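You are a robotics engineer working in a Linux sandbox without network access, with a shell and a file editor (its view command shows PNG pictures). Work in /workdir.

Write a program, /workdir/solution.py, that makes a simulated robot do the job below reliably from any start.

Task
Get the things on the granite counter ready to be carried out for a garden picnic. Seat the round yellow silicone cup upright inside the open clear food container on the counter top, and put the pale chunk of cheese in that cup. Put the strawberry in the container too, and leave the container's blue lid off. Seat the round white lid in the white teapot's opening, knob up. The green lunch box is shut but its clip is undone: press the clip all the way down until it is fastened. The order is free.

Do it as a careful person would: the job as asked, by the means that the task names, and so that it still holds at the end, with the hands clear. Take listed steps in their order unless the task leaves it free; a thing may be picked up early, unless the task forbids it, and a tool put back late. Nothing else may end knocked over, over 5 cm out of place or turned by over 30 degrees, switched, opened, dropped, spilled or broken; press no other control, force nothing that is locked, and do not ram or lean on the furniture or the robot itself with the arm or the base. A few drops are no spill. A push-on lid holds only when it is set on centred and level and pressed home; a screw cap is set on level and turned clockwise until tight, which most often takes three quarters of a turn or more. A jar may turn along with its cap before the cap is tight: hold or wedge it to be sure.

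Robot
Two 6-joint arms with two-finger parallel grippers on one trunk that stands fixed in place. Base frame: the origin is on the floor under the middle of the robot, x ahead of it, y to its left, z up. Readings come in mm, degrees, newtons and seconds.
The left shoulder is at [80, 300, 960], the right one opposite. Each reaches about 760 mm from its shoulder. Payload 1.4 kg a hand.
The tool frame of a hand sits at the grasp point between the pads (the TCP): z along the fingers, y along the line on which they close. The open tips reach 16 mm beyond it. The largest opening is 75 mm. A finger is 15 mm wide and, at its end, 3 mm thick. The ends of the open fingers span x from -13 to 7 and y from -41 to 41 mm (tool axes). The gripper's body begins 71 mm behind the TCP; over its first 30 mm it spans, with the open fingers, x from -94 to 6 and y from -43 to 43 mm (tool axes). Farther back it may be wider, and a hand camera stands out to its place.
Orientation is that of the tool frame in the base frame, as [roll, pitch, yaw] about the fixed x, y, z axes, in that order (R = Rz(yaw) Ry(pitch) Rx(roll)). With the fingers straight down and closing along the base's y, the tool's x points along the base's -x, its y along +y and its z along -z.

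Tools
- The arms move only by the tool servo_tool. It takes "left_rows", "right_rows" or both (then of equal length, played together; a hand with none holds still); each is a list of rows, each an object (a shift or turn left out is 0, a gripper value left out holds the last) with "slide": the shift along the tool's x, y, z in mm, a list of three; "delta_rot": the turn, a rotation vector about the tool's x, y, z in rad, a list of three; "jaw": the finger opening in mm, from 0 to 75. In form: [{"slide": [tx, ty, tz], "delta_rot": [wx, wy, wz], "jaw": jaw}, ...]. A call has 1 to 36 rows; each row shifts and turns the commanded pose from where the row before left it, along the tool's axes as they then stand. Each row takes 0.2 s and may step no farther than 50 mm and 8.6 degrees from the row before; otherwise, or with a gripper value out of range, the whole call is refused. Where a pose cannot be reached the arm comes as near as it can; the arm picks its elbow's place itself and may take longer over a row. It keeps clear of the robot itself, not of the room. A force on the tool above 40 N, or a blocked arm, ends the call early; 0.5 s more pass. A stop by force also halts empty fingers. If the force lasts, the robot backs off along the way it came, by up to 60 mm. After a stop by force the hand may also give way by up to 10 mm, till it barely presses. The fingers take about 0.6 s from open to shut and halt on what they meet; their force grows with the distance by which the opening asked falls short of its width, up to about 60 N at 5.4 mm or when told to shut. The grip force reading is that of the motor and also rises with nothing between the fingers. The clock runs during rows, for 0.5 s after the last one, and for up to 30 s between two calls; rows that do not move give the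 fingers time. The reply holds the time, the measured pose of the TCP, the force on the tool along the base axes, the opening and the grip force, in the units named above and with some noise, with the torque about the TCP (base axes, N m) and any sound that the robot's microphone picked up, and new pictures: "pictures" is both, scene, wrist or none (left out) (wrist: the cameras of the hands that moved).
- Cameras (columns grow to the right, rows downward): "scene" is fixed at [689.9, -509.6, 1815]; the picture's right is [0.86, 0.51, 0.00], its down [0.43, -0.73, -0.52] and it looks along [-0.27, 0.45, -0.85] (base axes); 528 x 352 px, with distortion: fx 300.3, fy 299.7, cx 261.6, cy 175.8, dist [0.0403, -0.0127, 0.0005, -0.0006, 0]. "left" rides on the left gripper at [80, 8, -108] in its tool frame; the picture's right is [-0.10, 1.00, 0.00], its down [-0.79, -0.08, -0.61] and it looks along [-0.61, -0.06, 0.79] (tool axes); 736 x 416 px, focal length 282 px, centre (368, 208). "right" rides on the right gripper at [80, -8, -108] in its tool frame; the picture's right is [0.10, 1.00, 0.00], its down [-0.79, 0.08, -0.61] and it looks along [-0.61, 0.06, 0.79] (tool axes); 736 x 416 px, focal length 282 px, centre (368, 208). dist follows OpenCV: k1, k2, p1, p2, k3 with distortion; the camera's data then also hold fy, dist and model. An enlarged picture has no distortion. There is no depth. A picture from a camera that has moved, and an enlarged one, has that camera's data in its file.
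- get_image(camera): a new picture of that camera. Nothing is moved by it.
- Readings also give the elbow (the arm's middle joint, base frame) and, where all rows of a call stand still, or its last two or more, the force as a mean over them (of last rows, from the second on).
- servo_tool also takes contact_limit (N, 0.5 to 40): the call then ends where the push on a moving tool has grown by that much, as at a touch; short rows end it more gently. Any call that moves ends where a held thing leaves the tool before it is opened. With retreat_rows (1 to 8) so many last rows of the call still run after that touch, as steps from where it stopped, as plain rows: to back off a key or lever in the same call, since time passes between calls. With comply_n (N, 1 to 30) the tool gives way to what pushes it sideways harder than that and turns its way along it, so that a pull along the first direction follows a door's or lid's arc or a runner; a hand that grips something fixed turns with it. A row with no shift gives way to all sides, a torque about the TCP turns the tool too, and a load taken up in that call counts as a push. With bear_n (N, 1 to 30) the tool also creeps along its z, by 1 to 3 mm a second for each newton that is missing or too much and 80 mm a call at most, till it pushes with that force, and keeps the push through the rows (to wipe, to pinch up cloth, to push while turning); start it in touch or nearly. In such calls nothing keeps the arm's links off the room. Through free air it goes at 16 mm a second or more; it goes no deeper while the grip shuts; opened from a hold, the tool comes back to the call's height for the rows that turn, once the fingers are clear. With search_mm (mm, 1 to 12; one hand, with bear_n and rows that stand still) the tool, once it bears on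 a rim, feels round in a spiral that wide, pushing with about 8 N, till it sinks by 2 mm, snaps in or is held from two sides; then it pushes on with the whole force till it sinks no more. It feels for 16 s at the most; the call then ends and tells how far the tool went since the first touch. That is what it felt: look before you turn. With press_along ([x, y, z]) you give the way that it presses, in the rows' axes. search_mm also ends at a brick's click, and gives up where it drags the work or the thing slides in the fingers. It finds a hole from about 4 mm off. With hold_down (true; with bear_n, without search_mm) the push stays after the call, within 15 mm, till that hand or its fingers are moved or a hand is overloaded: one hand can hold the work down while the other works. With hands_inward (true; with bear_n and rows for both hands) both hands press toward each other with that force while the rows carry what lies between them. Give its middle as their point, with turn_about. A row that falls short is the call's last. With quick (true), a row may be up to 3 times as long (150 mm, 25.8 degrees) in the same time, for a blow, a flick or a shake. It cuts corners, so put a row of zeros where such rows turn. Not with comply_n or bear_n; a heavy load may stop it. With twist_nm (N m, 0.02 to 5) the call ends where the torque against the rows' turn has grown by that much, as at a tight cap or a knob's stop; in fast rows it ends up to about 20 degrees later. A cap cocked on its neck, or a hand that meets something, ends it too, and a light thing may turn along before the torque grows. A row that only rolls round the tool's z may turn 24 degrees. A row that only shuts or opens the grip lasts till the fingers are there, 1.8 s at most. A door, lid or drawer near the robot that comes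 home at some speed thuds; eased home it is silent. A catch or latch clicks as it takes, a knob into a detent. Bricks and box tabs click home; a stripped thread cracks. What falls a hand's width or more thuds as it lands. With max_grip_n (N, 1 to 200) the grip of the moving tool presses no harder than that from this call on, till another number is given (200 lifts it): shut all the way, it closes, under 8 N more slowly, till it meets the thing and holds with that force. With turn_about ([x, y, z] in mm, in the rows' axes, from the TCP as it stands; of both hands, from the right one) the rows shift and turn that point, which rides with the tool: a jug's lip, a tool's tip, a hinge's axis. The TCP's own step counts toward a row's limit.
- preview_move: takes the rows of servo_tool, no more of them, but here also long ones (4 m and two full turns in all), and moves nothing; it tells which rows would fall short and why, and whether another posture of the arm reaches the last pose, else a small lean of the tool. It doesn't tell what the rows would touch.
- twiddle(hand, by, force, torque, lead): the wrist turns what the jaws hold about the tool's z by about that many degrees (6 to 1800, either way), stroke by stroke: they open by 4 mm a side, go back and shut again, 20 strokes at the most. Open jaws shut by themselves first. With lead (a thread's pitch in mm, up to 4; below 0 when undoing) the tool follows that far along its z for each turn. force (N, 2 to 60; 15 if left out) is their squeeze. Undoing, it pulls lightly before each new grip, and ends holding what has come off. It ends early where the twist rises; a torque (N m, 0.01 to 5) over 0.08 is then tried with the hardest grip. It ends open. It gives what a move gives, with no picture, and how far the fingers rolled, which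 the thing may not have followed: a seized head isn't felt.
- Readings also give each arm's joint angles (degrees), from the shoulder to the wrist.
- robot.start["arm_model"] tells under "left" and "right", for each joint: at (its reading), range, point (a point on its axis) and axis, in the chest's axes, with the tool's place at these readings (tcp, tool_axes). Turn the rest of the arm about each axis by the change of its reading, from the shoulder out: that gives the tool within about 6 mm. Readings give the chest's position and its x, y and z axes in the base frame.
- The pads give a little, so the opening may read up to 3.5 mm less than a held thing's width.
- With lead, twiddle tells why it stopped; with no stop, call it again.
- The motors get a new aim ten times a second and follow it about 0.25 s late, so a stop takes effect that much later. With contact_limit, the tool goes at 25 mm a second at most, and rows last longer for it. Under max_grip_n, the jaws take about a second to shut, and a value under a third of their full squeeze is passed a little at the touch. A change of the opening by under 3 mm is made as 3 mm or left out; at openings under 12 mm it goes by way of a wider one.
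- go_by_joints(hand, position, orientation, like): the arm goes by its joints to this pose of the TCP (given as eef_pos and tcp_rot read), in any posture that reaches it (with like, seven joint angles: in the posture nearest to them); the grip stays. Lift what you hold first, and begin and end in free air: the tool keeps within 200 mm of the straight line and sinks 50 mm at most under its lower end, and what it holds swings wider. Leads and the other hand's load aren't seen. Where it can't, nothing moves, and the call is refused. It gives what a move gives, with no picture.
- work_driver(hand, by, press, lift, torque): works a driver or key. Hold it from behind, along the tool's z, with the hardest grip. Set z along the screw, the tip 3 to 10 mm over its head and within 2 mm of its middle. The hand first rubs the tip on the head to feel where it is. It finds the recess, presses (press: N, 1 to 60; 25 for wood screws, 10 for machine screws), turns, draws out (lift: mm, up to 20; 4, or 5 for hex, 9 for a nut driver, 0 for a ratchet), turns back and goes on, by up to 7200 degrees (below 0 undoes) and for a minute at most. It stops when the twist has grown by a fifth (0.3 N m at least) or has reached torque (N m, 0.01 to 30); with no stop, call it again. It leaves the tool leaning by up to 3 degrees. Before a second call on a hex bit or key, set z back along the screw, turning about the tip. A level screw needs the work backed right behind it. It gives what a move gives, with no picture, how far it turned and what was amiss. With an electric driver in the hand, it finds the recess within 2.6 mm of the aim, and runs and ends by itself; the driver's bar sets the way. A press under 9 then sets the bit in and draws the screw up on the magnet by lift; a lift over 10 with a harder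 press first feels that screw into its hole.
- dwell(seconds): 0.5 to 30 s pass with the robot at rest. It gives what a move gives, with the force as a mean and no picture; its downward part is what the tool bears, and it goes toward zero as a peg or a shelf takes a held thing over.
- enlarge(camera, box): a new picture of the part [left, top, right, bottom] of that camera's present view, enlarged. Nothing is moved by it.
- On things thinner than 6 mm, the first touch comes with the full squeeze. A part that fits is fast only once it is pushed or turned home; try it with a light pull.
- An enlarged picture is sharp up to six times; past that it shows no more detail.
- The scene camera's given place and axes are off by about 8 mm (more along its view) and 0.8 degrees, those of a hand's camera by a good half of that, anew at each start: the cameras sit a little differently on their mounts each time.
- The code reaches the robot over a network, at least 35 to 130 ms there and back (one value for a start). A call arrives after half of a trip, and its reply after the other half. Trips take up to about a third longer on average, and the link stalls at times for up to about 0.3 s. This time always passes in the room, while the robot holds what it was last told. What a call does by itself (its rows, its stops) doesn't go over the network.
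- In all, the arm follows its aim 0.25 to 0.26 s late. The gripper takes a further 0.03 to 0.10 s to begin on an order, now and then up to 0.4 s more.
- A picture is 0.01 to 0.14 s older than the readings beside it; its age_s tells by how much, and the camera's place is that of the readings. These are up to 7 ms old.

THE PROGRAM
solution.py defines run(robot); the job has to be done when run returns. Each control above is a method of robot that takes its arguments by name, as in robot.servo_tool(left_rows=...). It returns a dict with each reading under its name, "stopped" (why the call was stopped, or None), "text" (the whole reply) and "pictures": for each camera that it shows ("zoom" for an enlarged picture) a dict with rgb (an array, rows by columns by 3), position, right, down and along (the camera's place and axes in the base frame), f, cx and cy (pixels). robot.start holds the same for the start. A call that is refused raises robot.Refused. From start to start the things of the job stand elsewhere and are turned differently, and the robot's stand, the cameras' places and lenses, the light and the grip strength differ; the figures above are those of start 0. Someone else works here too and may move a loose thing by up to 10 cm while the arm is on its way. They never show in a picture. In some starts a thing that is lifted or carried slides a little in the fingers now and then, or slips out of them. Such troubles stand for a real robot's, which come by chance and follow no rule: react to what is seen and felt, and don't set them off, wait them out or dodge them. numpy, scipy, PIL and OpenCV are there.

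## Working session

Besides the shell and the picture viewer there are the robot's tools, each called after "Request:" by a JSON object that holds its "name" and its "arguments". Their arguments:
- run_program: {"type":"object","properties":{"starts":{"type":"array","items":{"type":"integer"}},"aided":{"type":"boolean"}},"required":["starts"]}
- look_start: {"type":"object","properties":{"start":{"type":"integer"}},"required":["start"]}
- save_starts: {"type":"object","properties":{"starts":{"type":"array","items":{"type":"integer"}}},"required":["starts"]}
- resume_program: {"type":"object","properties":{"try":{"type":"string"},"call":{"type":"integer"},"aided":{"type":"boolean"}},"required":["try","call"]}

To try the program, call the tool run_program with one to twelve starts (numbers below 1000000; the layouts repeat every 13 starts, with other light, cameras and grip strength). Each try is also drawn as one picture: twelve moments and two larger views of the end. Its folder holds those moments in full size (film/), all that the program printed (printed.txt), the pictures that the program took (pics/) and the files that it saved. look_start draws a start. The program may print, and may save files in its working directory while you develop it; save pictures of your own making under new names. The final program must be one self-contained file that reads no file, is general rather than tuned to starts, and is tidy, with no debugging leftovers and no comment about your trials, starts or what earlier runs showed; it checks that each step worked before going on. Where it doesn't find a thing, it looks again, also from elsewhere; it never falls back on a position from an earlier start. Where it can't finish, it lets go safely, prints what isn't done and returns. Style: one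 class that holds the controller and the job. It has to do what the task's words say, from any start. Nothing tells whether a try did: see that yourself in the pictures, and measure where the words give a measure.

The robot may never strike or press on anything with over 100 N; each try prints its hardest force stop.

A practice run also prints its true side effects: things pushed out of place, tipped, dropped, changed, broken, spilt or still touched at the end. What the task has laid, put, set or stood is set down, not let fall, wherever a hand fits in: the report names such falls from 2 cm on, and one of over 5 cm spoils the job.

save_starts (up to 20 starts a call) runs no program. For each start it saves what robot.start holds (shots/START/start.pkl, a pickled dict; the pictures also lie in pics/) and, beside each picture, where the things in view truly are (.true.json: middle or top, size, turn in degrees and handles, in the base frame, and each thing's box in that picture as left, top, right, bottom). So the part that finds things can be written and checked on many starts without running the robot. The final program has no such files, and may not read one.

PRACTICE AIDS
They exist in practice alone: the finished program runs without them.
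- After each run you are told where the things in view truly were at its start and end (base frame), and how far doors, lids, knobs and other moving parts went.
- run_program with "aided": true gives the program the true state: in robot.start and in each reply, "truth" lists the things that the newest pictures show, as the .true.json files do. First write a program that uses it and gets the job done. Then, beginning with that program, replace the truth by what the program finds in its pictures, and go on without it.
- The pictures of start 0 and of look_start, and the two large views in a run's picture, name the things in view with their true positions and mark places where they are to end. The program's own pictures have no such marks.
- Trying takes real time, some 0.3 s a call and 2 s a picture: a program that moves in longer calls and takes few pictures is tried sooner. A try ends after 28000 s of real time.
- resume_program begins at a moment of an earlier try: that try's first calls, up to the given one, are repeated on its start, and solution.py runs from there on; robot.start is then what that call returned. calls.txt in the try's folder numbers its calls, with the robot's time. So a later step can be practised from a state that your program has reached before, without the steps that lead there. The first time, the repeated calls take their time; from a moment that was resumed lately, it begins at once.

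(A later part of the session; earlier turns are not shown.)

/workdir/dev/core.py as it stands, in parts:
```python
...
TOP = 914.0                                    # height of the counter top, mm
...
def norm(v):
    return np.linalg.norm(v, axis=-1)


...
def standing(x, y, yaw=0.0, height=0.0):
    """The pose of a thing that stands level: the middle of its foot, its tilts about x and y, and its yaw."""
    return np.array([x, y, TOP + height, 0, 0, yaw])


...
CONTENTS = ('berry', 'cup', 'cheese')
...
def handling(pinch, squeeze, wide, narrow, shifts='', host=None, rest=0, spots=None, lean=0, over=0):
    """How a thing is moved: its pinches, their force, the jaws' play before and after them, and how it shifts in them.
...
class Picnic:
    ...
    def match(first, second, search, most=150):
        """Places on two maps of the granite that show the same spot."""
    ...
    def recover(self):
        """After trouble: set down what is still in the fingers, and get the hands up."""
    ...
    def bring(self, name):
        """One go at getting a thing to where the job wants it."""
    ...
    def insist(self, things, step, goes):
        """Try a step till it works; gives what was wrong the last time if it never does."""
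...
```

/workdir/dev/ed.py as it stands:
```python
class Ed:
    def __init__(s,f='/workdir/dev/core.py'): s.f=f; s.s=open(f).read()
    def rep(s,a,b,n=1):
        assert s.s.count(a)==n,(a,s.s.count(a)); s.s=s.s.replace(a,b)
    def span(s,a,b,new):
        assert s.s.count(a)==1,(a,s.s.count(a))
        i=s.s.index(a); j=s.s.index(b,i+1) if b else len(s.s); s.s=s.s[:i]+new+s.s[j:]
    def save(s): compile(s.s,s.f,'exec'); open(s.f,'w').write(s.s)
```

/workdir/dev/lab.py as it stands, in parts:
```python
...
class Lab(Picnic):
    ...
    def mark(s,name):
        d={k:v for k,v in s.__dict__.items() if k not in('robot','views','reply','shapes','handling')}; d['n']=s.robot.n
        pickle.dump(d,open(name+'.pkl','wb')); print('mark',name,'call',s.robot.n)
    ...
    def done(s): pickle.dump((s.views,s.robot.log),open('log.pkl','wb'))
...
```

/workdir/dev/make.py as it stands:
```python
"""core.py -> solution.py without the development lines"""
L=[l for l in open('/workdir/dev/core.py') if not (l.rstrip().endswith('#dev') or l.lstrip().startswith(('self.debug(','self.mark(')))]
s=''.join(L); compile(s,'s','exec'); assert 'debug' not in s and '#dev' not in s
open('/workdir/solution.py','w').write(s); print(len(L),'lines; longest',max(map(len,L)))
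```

View /workdir/dev/t.png

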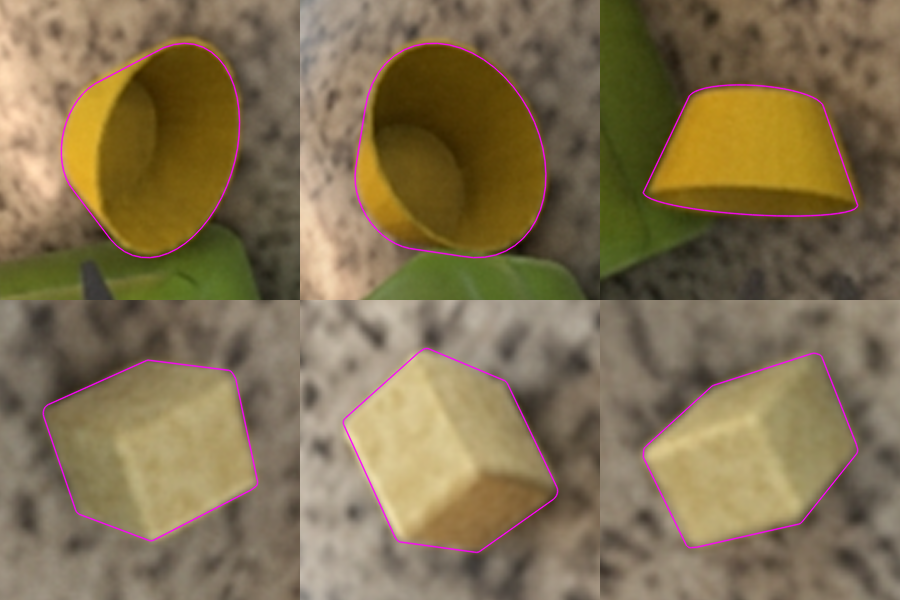

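```bash
cd /workdir/dev && cat > /tmp/p3.py <<'E'
from ed import Ed
e=Ed()
e.rep('''                    at[2] = TOP
                    return False
''','''                    self.doubted.add(name)
                    return False
''')
e.save()
E
PYTHONPATH=. python3 /tmp/p3.py; cd .. && cat > solution.py <<'E'
import sys
sys.path.insert(0,'/workdir/dev')
from lab import *
def run(robot):
    out=sys.stdout; sys.stdout=open('log.txt','w',buffering=1)
    c=Lab(robot,'/workdir/runs/082_start111/drop273.pkl')
    try:
        c.recover(); c.doubted.add('cheese'); c.at['cup']=standing(558,142); c.doubted.add('cup')
        for name in CONTENTS:
            print('RESULT',name,c.insist((name,c.handling[name].host),lambda:c.bring(name),3)); c.mark(name)
    finally:
        c.done(); sys.stdout.close(); sys.stdout=out
E
```

```text
(no output)
```

Request:
{"name": "resume_program", "arguments": {"try": "082_start111", "call": 273, "aided": true}}

```text
start 111: the program ran to its end; ended at 762 s after 134 calls; force stops 0; side effects: none; picture: runs/083_start111/film.png
truly, at the start (base frame, mm): muffin cup middle [557.0, 131.0, 930.0], turned -97.0 degrees; food container middle [550.0, -13.0, 943.0], turned -90.0 degrees; parmesan chunk middle [451.0, -68.0, 927.0], turned 146.0 degrees; strawberry middle [409.0, 111.0, 928.0], turned 90.0 degrees; teapot lid middle [452.0, -312.0, 934.0], turned 179.0 degrees; teapot middle [646.0, -264.0, 973.0], turned -55.0 degrees; lunch box clip middle [489.0, 297.0, 976.0], turned to 90.0 degrees (shut 0.0, open 90.0); dishwasher start button middle [376.0, -275.0, 835.0], slid to -0.0 (shut 0.0, open 3.0); lunch box middle [576.0, 297.0, 936.0], turned -90.0 degrees; lunch box lid middle [577.0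, 299.0, 982.0], turned to -0.0 degrees (shut 0.0, open 105.0); narrow cabinet drawer middle [581.0, 437.0, 775.0], slid to 0.0 (shut 0.0, open 400.0)
truly, at the end (base frame, mm): muffin cup middle [549.0, 5.0, 934.0], turned -162.0 degrees; food container middle [550.0, -13.0, 943.0], turned -90.0 degrees; parmesan chunk middle [549.0, 5.0, 944.0], turned 135.0 degrees; strawberry middle [564.0, -38.0, 932.0], turned 97.0 degrees; teapot lid middle [437.0, -307.0, 934.0], turned 178.0 degrees; teapot middle [722.0, -305.0, 973.0], turned -55.0 degrees; lunch box clip middle [489.0, 297.0, 976.0], turned to 90.0 degrees (shut 0.0, open 90.0); lid middle [720.0, -13.0, 919.0], turned -90.0 degrees; lunch box lid middle [578.0, 299.0, 982.0], turned to -0.0 degrees (shut 0.0, open 105.0); lunch box middle [577.0, 297.0, 936.0], turned -90.0 degrees
truly, parts that move: lunch box clip turns from 0 (shut) to 90 (open) degrees: 90 at the start, 90 to 90 on the way, 90 at the end; dishwasher start button slides from 0 (shut) to 3 (open) mm: -0 at the start, -0 to -0 on the way, -0 at the end; lunch box lid turns from 0 (shut) to 105 (open) degrees: -0 at the start, -0 to -0 on the way, -0 at the end; narrow cabinet drawer slides from 0 (shut) to 400 (open) mm: 0 at the start, 0 to 0 on the way, 0 at the end; dishwasher door turns from 0 (shut) to 88 (open) degrees: 0 at the start, 0 to 0 on the way, 0 at the end
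```

```bash
cd /workdir && sed -n '/mark berry/,$p' runs/083_start111/log.txt | grep -v "^   hold" | cut -c1-180
```

```text
mark berry call 322
 [324] look right 296 moved [-0.1 -0.5 -0.1] at [ 514.5   60.7 1038.6] tilt 42
   locate cup [526.7 159.  929.2] [0. 0. 0.] d [-31.3  17.    0. ] sup 0.19 TRUE [526. 153. 940.] -102.0 69
 [327] look left 345 moved [-0.4  0.  -0.3] at [ 499.6  178.2 1060.8] tilt 24
   locate cup [532.6 154.9 939.7] [-17.9 -65.6   0. ] d [-11.8   9.2  20. ] sup 0.83 TRUE [526. 153. 940.] -102.0 69
cup namespace(risk=np.float64(2.8600726624725614), hand='right', pinch=np.int64(11), yaw=np.float64(320.0), goal=array([ 544.5,    3.4,  926.6,   -2.4,    4.1, -103.6]))
 [330] look right 347 moved [ 0.1  0.4 -0.2] at [ 422.2  101.4 1047.8] tilt 44
   take cup [531.6 154.2 939.7] [-17.9 -65.6 320. ] d [-1.  -0.7  0. ] sup 0.68 fill 0.94 TRUE [526. 153. 940.] -102.0 69
   shut cup gap 2.7 7.0 TRUE [533. 153. 941.] -108.0 64
 [342] look right 282 moved [ 0.1 -0.4  0.4] at [ 430.1   69.5 1085.5] tilt 44
   in hand cup [ 427.1   78.5 1046.9] [-28.8 -36.8 -36.7] d [-5.  -7.  -1.2] sup 0.57 fill 0.73 gap 2.9 7.7 TRUE [ 428.   84. 1046.] -106.0 46
   put risk 1.8372626060534847 [19.9  4.8 12.3]
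 [344] look right 243 moved [-0.1  0.  -0.1] at [ 503.7  -33.3 1034.2] tilt 40
   in hand cup [ 514.    -1.1 1016.3] [  2.7   3.1 -97.8] d [-1.1 -0.5  1.8] sup 0.75 fill 0.70 gap 2.9 7.3 TRUE [ 517.   -2. 1013.] -164.0 5
   host container [554.8 -12.6 942.8] [ 0.   0.  90.2] d [ 0.5 -0.   0. ] sup 0.85 fill 0.82 gap 2.9 7.3 TRUE [550. -13. 943.] -90.0 0
 [347] look right 243 moved [-0.2  0.2 -0.2] at [ 536.4  -24.3 1025.6] tilt 45
   in hand cup [ 548.8    7.9 1009.1] [  3.6  -1.3 -99.1] d [-0.3  0.1 -0.1] sup 0.77 fill 0.69 gap 2.9 7.7 TRUE [ 553.    6. 1006.] -166.0 10
   host container [555.8 -12.6 942.8] [ 0.   0.  90.2] d [ 1.5 -0.   0. ] sup 0.82 fill 0.83 gap 2.9 7.7 TRUE [550. -13. 943.] -90.0 0
 [349] look right 219 moved [-0.1 -0.  -0.1] at [539.6 -23.5 992.6] tilt 42
   in hand cup [550.7   8.1 974.4] [  1.7   2.6 -98.7] d [-0.6  0.1  0.1] sup 0.64 fill 0.70 gap 2.9 7.7 TRUE [555.   6. 971.] -166.0 6
   host container [554.5 -12.4 942.8] [ 0.  0. 91.] d [0.3 0.2 0. ] sup 0.86 fill 0.80 gap 2.9 7.7 TRUE [550. -13. 943.] -90.0 0
   down cup [549.6   6.5 939.9] [ -0.3   5.4 -98.9] d [-1.3 -0.9 -1.6] sup 0.00 gap 2.9 8.1 TRUE [554.   5. 937.] -166.0 4
 [359] look right 308 moved [ 0.3 -0.1  0.2] at [ 540.4  -43.2 1025.9] tilt 26
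   check container [553.4 -12.2 942.8] [ 0.   0.  90.3] d [-0.8  0.3  0. ] sup 0.76 TRUE [549. -13. 943.] -90.0 0
   check cup [557.5   4.3 933.2] [  0.    0.  -98.7] d [10.2 -2.4  0. ] sup 0.59 fill 0.89 TRUE [554.   5. 934.] -166.0 0
   check free cup [559.6   5.1 929.8] [ -0.7   2.1 -98.7] d [11.8 -1.9 -3.4] sup 0.90 TRUE [554.   5. 934.] -166.0 0
 [362] look left 296 moved [-0.2 -0.3  0.2] at [ 509.4   27.1 1040.2] tilt 28
   check container [553.8 -12.  942.8] [ 0.   0.  90.3] d [0.3 0.2 0. ] sup 0.72 TRUE [549. -13. 943.] -90.0 0
   check cup [560.2   5.  929.2] [  0.    0.  -98.7] d [12.6 -2.  -4. ] sup 0.53 fill 0.89 TRUE [554.   5. 934.] -166.0 0
   check free cup [558.9   4.8 931. ] [ -1.    2.8 -98.7] d [10.5 -2.4 -2.2] sup 0.84 TRUE [554.   5. 934.] -166.0 0
 [365] look right 236 moved [ 0.2 -0.4  0. ] at [ 497.7  -46.4 1047.4] tilt 24
   check container [553.9 -12.1 942.8] [ 0.   0.  90.6] d [ 0.2 -0.1  0. ] sup 0.83 TRUE [549. -13. 943.] -90.0 0
   check cup [557.2   4.6 933.2] [  0.    0.  -98.5] d [ 9.5 -2.2  0. ] sup 0.56 fill 0.85 TRUE [554.   5. 934.] -166.0 0
   check free cup [558.8   4.9 931.2] [ -1.    3.  -98.5] d [10.3 -2.2 -2.1] sup 0.78 TRUE [554.   5. 934.] -166.0 0
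RESULT cup None
mark cup call 365
 [367] look right 276 moved [-0.2  0.4  0.2] at [ 410.  -112.2 1061.6] tilt 24
   locate cheese [433.  -55.2 927. ] [ 0.   0.  79.1] d [-25.   11.8   0. ] sup 0.46 TRUE [427. -61. 933.] 169.0 90
 [370] look left 313 moved [0.5 0.1 0. ] at [ 435.5   12.8 1054.1] tilt 40
   locate cheese [432.6 -60.4 933. ] [ 0.   0.  70.3] d [-25.4   6.6   0. ] sup 0.70 TRUE [427. -61. 933.] 169.0 90
cheese namespace(risk=np.float64(0.7844558062955319), hand='right', pinch=np.int64(16), yaw=np.float64(70.2606597605504), goal=array([556.3,   5.1, 926.7,   2.2,  -2. ,  39.6]))
 [373] look right 274 moved [ 0.2 -0.3 -0.2] at [ 426.1  -94.3 1023.9] tilt 39
   take cheese [432.9 -59.9 933. ] [ 0.   0.  74.2] d [0.3 0.6 0. ] sup 0.76 fill 0.92 TRUE [427. -61. 933.] 169.0 90
 [375] look right 228 moved [0.1 0.2 0.3] at [431.2 -64.4 981.2] tilt 42
   take cheese [433.1 -59.6 933. ] [ 0.   0.  73.9] d [0.2 0.2 0. ] sup 0.73 fill 0.94 TRUE [427. -61. 933.] 169.0 90
 [379] look right 137 moved [-0.7 -0.2 -0.4] at [430.1 -63.6 948.5] tilt 39
   take cheese [433.2 -59.  933. ] [ 0.   0.  73.5] d [0.1 0.6 0. ] sup 0.64 fill 0.98 TRUE [427. -61. 933.] 169.0 90
   shut cheese gap 25.8 6.2 TRUE [427. -61. 933.] 172.0 90
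 [383] look right 195 moved [ 0.5 -0.1  0.1] at [430.  -64.1 986.5] tilt 43
   in hand cheese [432.6 -58.4 969.4] [ 1.8 -4.4 73.5] d [ 0.1 -0.1 -2.1] sup 0.76 fill 0.95 gap 25.8 6.8 TRUE [427. -61. 970.] 29.0 93
   put risk 0.32888577218918363 [18.3 -2.8 12.1]
 [385] look right 224 moved [-0.1  0.1 -0.5] at [ 507.6  -19.8 1042.5] tilt 41
   in hand cheese [ 512.6  -16.9 1025. ] [ 2.5 -0.6 19.7] d [ 0.   0.  -0.1] sup 0.78 fill 0.87 gap 25.8 6.6 TRUE [ 506.  -18. 1026.] 79.0 87
   host container [553.5 -12.3 942.8] [ 0.   0.  88.1] d [-0.5 -0.2  0. ] sup 0.86 fill 0.70 gap 25.8 6.6 TRUE [549. -13. 943.] -90.0 0
 [389] look right 180 moved [-0.3  0.4  0.3] at [ 548.8    1.9 1025.9] tilt 47
   in hand cheese [ 555.3    5.4 1009.3] [ 4.7 -5.5 20. ] d [-0.2 -0.1  0.1] sup 0.81 fill 0.86 gap 25.8 7.2 TRUE [ 548.    4. 1010.] 43.0 87
   host container [615.5 104.2 942.8] [ 0.   0.  56.8] d [ 61.6 116.3   0. ] sup 0.17 fill 0.51 gap 25.8 7.2 TRUE [549. -13. 943.] -90.0 0
 [392] look right 163 moved [0.  0.1 0.2] at [550.8   1.5 993.6] tilt 44
   in hand cheese [557.1   4.5 975.9] [ 3.5 -5.4 19.7] d [ 1.1  0.4 -0.6] sup 0.83 fill 0.87 gap 25.8 6.8 TRUE [550.   3. 977.] 42.0 88
   host container [554.9 -11.6 942.8] [ 0.   0.  90.8] d [0.9 0.5 0. ] sup 0.90 fill 0.80 gap 25.8 6.8 TRUE [549. -13. 943.] -90.0 0
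   down cheese [556.5   6.4 943. ] [ 0.9 -0.4 20.1] d [ 0.   0.5 -2.1] sup 0.00 gap 25.8 5.9 TRUE [549.   5. 944.] 149.0 89
 [407] look right 369 moved [-0.4 -0.1  0.4] at [ 542.8  -35.8 1015.7] tilt 29
   check container [553.7 -12.3 942.8] [ 0.   0.  90.4] d [-0.2 -0.2  0. ] sup 0.84 TRUE [550. -13. 943.] -90.0 0
   check cheese [557.1   4.4 943. ] [ 0.   0.  19.8] d [ 0.6 -2.1  0. ] sup 0.00 fill 0.88 TRUE [549.   5. 944.] 135.0 89
RESULT cheese None
mark cheese call 407
```

```bash
cd /workdir/dev && cp core.py core_v15.py && cat > chkstat.py <<'E'
import re,glob,numpy as np,collections
D=collections.defaultdict(list)
for f in sorted(glob.glob('/workdir/runs/07[28]_start*/log.txt')+glob.glob('/workdir/runs/061_start*/log.txt')+glob.glob('/workdir/runs/057_start*/log.txt')):
    for l in open(f):
        m=re.match(r'\s+(check free|check|locate|host|clip) (\w+) \[(.*?)\] \[(.*?)\] d (\[.*?\])? ?sup ([\d.]+)(?: fill ([\d.]+))?',l)
        if m: D[m[1],m[2]].append((float(m[6]),float(m[7] or 'nan'),f.split('/')[3]))
for k,v in sorted(D.items()):
    s=np.array([x[0] for x in v]); fl=np.array([x[1] for x in v])
    print(k,len(v),'sup',np.percentile(s,(0,5,10,25,50)).round(2),'fill',np.percentile(fl,(0,5,10,25,50)).round(2))
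E
python3 chkstat.py; grep -h -A1 "check cup" ../runs/07[28]_start*/log.txt | grep "check" | cut -c1-140 | awk '/check cup/{a=$0} /check free/{print a; print $0}' | head -40
```

```text
('check', 'berry') 46 sup [0.75 0.78 0.82 0.88 0.94] fill [0.28 0.31 0.32 0.44 0.6 ]
('check', 'cheese') 48 sup [0. 0. 0. 0. 0.] fill [0.   0.13 0.53 0.88 0.93]
('check', 'container') 161 sup [0.34 0.7  0.73 0.77 0.82] fill [nan nan nan nan nan]
('check', 'cup') 67 sup [0.23 0.31 0.38 0.45 0.77] fill [0.56 0.8  0.82 0.87 0.9 ]
('check', 'lid') 63 sup [0.42 0.54 0.56 0.62 0.67] fill [0.19 0.43 0.51 0.73 0.85]
('check', 'teapot') 117 sup [0.   0.   0.49 0.58 0.67] fill [nan nan nan nan nan]
('check free', 'cup') 48 sup [0.39 0.48 0.56 0.66 0.92] fill [nan nan nan nan nan]
('clip', 'box') 51 sup [0.51 0.59 0.6  0.63 0.7 ] fill [nan nan nan nan nan]
('host', 'container') 421 sup [0.   0.25 0.58 0.71 0.78] fill [nan nan nan nan nan]
('host', 'teapot') 160 sup [0. 0. 0. 0. 0.] fill [nan nan nan nan nan]
('locate', 'berry') 4 sup [0.57 0.57 0.58 0.58 0.62] fill [nan nan nan nan nan]
('locate', 'box') 6 sup [0.53 0.54 0.54 0.56 0.64] fill [nan nan nan nan nan]
('locate', 'cheese') 2 sup [0.67 0.67 0.68 0.68 0.7 ] fill [nan nan nan nan nan]
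('locate', 'container') 49 sup [0.05 0.29 0.58 0.75 0.79] fill [nan nan nan nan nan]
('locate', 'cup') 16 sup [0.24 0.32 0.36 0.45 0.7 ] fill [nan nan nan nan nan]
('locate', 'lid') 10 sup [0.58 0.65 0.72 0.75 0.81] fill [nan nan nan nan nan]
('locate', 'teapot') 24 sup [0.54 0.56 0.58 0.61 0.66] fill [nan nan nan nan nan]
   check cup [638.1 -76.3 933.2] [   0.     0.  -159.3] d [-0.7 -3.9  0. ] sup 0.78 fill 0.89 TRUE [639. -75. 934.] -39.0 0
   check free cup [642.1 -77.1 929.6] [  -0.7   -0.4 -159.3] d [ 3.4 -4.8 -3.7] sup 0.95 TRUE [639. -75. 934.] -39.0 0
   check cup [577.4 -31.2 933.2] [  0.    0.  -97.9] d [ 3.1 -2.5  0. ] sup 0.80 fill 0.90 TRUE [575. -29. 934.] -96.0 0
   check free cup [580.4 -31.4 927.9] [ -0.9  -1.5 -97.9] d [ 6.5 -2.9 -5.4] sup 0.93 TRUE [575. -29. 934.] -96.0 0
   check cup [654.5 138.5 933.2] [   0.     0.  -111.3] d [8.1 5.7 0. ] sup 0.83 fill 0.92 TRUE [657. 140. 934.] -4.0 0
   check free cup [656.8 138.9 929.9] [  -0.     0.3 -111.3] d [10.3  6.  -3.4] sup 0.86 TRUE [657. 140. 934.] -4.0 0
   check cup [619.1 -57.7 933.2] [  0.    0.  -76.7] d [1.  6.4 0. ] sup 0.71 fill 0.91 TRUE [618. -57. 934.] 81.0 0
   check free cup [621.4 -55.6 928.1] [  0.    0.2 -76.7] d [ 3.2  8.5 -5.2] sup 0.98 TRUE [618. -57. 934.] 81.0 0
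   check cup [597.7  32.1 933.2] [  0.    0.  112.4] d [ 6.4 -0.1  0. ] sup 0.26 fill 0.83 TRUE [602.  26. 942.] 11.0 27
   check free cup [601.7  23.6 938.8] [-26.3  -0.9 112.4] d [ 10.6 -15.3   7.2] sup 0.95 TRUE [602.  26. 942.] 11.0 27
   check cup [608.6  19.8 933.2] [  0.   0. 112.] d [ 6.9  3.  -7.2] sup 0.40 fill 0.83 TRUE [602.  26. 942.] 11.0 27
   check free cup [601.8  23.5 938.9] [-26.4  -1.1 112. ] d [ 0.3 -0.   0.1] sup 0.97 TRUE [602.  26. 942.] 11.0 27
   check cup [575.7  31.4 933.2] [  0.    0.  107.9] d [0.1 2.2 0. ] sup 0.84 fill 0.91 TRUE [573.  32. 934.] -2.0 0
   check free cup [578.4  31.6 929.9] [  0.4  -0.  107.9] d [ 2.8  2.4 -3.4] sup 0.97 TRUE [573.  32. 934.] -2.0 0
   check cup [544.1 -33.7 933.2] [ 0.   0.  90.3] d [0.7 1.1 0. ] sup 0.70 fill 0.87 TRUE [541. -34. 934.] -157.0 0
   check free cup [547.3 -34.1 928.9] [-0.9 -0.1 90.3] d [ 4.   0.5 -4.3] sup 0.92 TRUE [541. -34. 934.] -157.0 0
   check cup [564.1 -41.7 933.2] [  0.    0.  144.6] d [2.1 6.6 0. ] sup 0.80 fill 0.91 TRUE [565. -38. 934.] -159.0 0
   check free cup [564.7 -40.5 931.1] [ -1.2   0.  144.6] d [ 2.7  7.5 -2.2] sup 0.93 TRUE [565. -38. 934.] -159.0 0
   check cup [593.7 -41.4 933.2] [  0.   0. 174.] d [-6.7 -3.3  0. ] sup 0.82 fill 0.90 TRUE [592. -41. 934.] 19.0 0
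   check free cup [596.3 -43.  928.8] [  0.8   0.1 174. ] d [-4.1 -4.7 -4.5] sup 0.95 TRUE [592. -41. 934.] 19.0 0
   check cup [582.2  62.9 933.2] [  0.    0.  104.1] d [3.3 0.3 0. ] sup 0.77 fill 0.90 TRUE [572.  65. 934.] -104.0 0
   check free cup [585.3  64.  928.6] [  1.1   1.  104.1] d [ 6.1  1.7 -4.7] sup 0.98 TRUE [572.  65. 934.] -104.0 0
   check cup [587.7 113.8 933.2] [   0.     0.  -179.6] d [-3.6  0.7  0. ] sup 0.72 fill 0.89 TRUE [581. 114. 934.] -70.0 0
   check free cup [591.  112.4 928.5] [   0.4    0.3 -179.6] d [-0.4 -0.6 -4.8] sup 0.89 TRUE [581. 114. 934.] -70.0 0
   check cup [640.1 -76.5 933.2] [  0.    0.  116.6] d [ 4.5 -1.2  0. ] sup 0.78 fill 0.90 TRUE [639. -75. 934.] -44.0 0
   check free cup [642.1 -77.8 928.3] [  0.    0.3 116.6] d [ 6.5 -2.5 -5. ] sup 0.99 TRUE [639. -75. 934.] -44.0 0
   check cup [582.4 -43.7 933.2] [  0.    0.  116.1] d [  2.9 -10.2   0. ] sup 0.66 fill 0.88 TRUE [580. -43. 934.] -124.0 1
   check free cup [585.7 -43.3 926.9] [ -0.5  -1.4 116.1] d [ 6.6 -9.9 -6.3] sup 0.90 TRUE [580. -43. 934.] -124.0 1
   check cup [630.1 -64.9 933.2] [   0.     0.  -100.2] d [7.3 0.6 0. ] sup 0.56 fill 0.87 TRUE [630. -65. 934.] 60.0 0
   check free cup [634.6 -64.6 926.7] [  -0.2    0.7 -100.2] d [11.6  0.9 -6.6] sup 1.00 TRUE [630. -65. 934.] 60.0 0
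   check cup [630.  -66.  933.2] [   0.     0.  -100.5] d [ 6.4 -0.7  0. ] sup 0.67 fill 0.91 TRUE [630. -65. 934.] 60.0 0
   check free cup [631.  -66.5 932.2] [   1.3    2.7 -100.5] d [ 6.7 -0.9 -1.1] sup 0.87 TRUE [630. -65. 934.] 60.0 0
   check cup [622.1  51.8 933.2] [   0.     0.  -134.8] d [ 2.3 -4.1  0. ] sup 0.76 fill 0.94 TRUE [623.  54. 935.] 35.0 4
   check free cup [624.3  51.1 930.7] [  -0.5   -4.2 -134.8] d [ 5.6 -4.9 -2.5] sup 0.96 TRUE [623.  54. 935.] 35.0 4
   check cup [595.4 -36.8 933.2] [  0.    0.  176.5] d [-3.1 -2.8  0. ] sup 0.85 fill 0.91 TRUE [594. -37. 934.] 26.0 0
   check free cup [597.  -38.2 930.4] [  1.3   0.6 176.5] d [-1.7 -3.8 -2.9] sup 0.96 TRUE [594. -37. 934.] 26.0 0
   check cup [553.   35.6 933.2] [   0.     0.  -170.6] d [-0.1 -4.2  0. ] sup 0.82 fill 0.92 TRUE [549.  36. 934.] -13.0 0
   check free cup [554.9  35.  929.5] [   0.7    0.2 -170.6] d [ 1.9 -4.5 -3.7] sup 0.94 TRUE [549.  36. 934.] -13.0 0
   check cup [587.5  82.8 933.2] [  0.    0.  -65.3] d [ 0.9 -1.9  0. ] sup 0.61 fill 0.86 TRUE [576.  86. 934.] -80.0 0
   check free cup [591.7  86.1 926.2] [ -0.8   0.5 -65.3] d [ 4.9  1.1 -7. ] sup 0.94 TRUE [576.  86. 934.] -80.0 0
```

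```bash
cd /workdir/dev && cat > /tmp/p4.py <<'E'
from ed import Ed
e=Ed()
e.rep('''                if norm(free[3:5]) > 10 and better > support + .15:
                    at, support = free, better
''','''                if better > support + .15:
                    seated = norm(free[3:5]) < 10 and free[2] < at[2] + 5
                    at, support = at if seated else free, better
''')
e.save()
E
PYTHONPATH=. python3 /tmp/p4.py; cp core.py core_v16.py; python3 make.py; cd ..; cp solution.py dev/solution_v16.py; python3 -m pyflakes solution.py 2>&1 | head; diff dev/solution_v13.py solution.py | grep '^>' | grep -v "self.shapes\[\|self.handling\[" | head -90
```

```text
1689 lines; longest 121
python3.13: No module named pyflakes
> def chunk(length, width, height):
>     """The shape and the handling of the cheese as it rests on a side of this length and width."""
>     spot, rest = [0, 0, height - 9], 44 - height
>     return (shape('pale', [(1, 0), (2, 2), (2, height - 2), (1, height)], core=(length / 2 - 2, width / 2 - 2),
>                   radius=17, heights=(height / 2,)),
>             handling(pinches(9, (spot, [0, 1, 0], width), (spot, [1, 0, 0], length)),
>                      squeeze=2.5, wide=24, narrow=5, shifts='slide swivel',
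>                      host='cup', rest=rest, spots=((-2, 2), (-2, 2), (rest + 1, rest + 9)), lean=10, over=73))
> 
> 
> CHEESE = chunk(38, 32, 26), chunk(38, 26, 32), chunk(32, 26, 38)
> 
> 
>         self.shapes, self.handling = dict(THINGS, cheese=CHEESE[0][0]), dict(HANDLING, cheese=CHEESE[0][1])
>         self.tried = {name: [] for name in self.handling}
>         fingers = fingers @ flip(R) + p[..., None, :] + spread
>         near = np.minimum(self.room(fingers, gripped), 8 * (fingers[..., 2] - TOP)).min(-1)
>     def lying_cup(self, views, place):
>         """The pose near a rough place that fits the cup best if it lies on its side, and how well."""
>         def lying(x, y, heading):
>             return np.r_[[x, y, TOP] + turn(2, heading) @ [-14, 0, 20], turn(2, heading) @ [0, 68, 0]]
> 
>         for heading in range(0, 360, 30):
>             guess = np.r_[place, heading]
>             x, support, shown = self.fit(views, 'cup', lambda x: placed(hull, lying(*guess + 30 * x)), 3, (14, 8, 4))
>             fits.append((lying(*guess + 30 * x), support * (shown > .3)))
>         return max(fits, key=lambda fit: fit[1])
> 
>     def tumbled_cheese(self, views, place):
>         """The pose near a rough place that fits the cheese best on any of its sides; a good fit settles that side."""
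>         for side in CHEESE:
>             fits.append((*self.refine(views, 'cheese', self.scan(views, 'cheese', place), (10, 5)), side))
>         at, support, side = max(fits, key=lambda fit: fit[1])
>         return at, support
> 
>     def find_anyhow(self, views, name, near=None):
>         """Like `find`, for a thing that may have fallen over."""
>         found = self.find(views, name, near)
>         fallen = {'cup': self.lying_cup, 'cheese': self.tumbled_cheese}.get(name)
>         if fallen and found[1] < .5 and len(views) > 1:
>             for place in self.likely_places(views, name, near):
>                 at, support = fallen(views, place)
>                 if support > .5:
>                     return at, support
>         return found
> 
>     def silhouette(self, view, name, at):
>         for name in ('box', 'cup', 'berry', 'cheese', 'teapot', 'lid', 'container'):
>                 at, support = self.find_anyhow(views, name, near)
>         at, support = self.find_anyhow(views, name)
>         """The least risky hand and pinch to take a thing to one of these goals, unlike those tried in vain."""
>             stances = self.stances(hand, name, how.pinch, takes, self.leeway(name))
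>             take = stances.risk + sum(np.exp(((stances.R * R).sum((2, 3)) - 3) / .15) for R in self.tried[name])
>         shift, clearly = norm(seen[:2] - at[:2]), support > .5 and view.sure
>         if support > .4 and shift < trust or clearly and shift < 12:
>         if clearly or not hidden and self.filled(view, name, at) + support * (shift < trust) < .3:
>         def grasp(aside=0):
>             A = axes_of(at)
>             return placed(how.pinch.p[k], at)[0] + aside * A[:, 2] * [1, 1, 0], A @ how.pinch.R[k]
>         self.tried[name].append(grasp()[1])
>         self.go(hand, *self.hover(hand, *grasp(30), 70), width + self.leeway(name))
>             self.reach(hand, *self.nodded(hand, *grasp(30), 28), 2.5)
>         self.held, self.tried[held.name] = None, []
>                 if better > support + .15:
>                     seated = norm(free[3:5]) < 10 and free[2] < at[2] + 5
>                     at, support = at if seated else free, better
>                     self.doubted.add(name)
```

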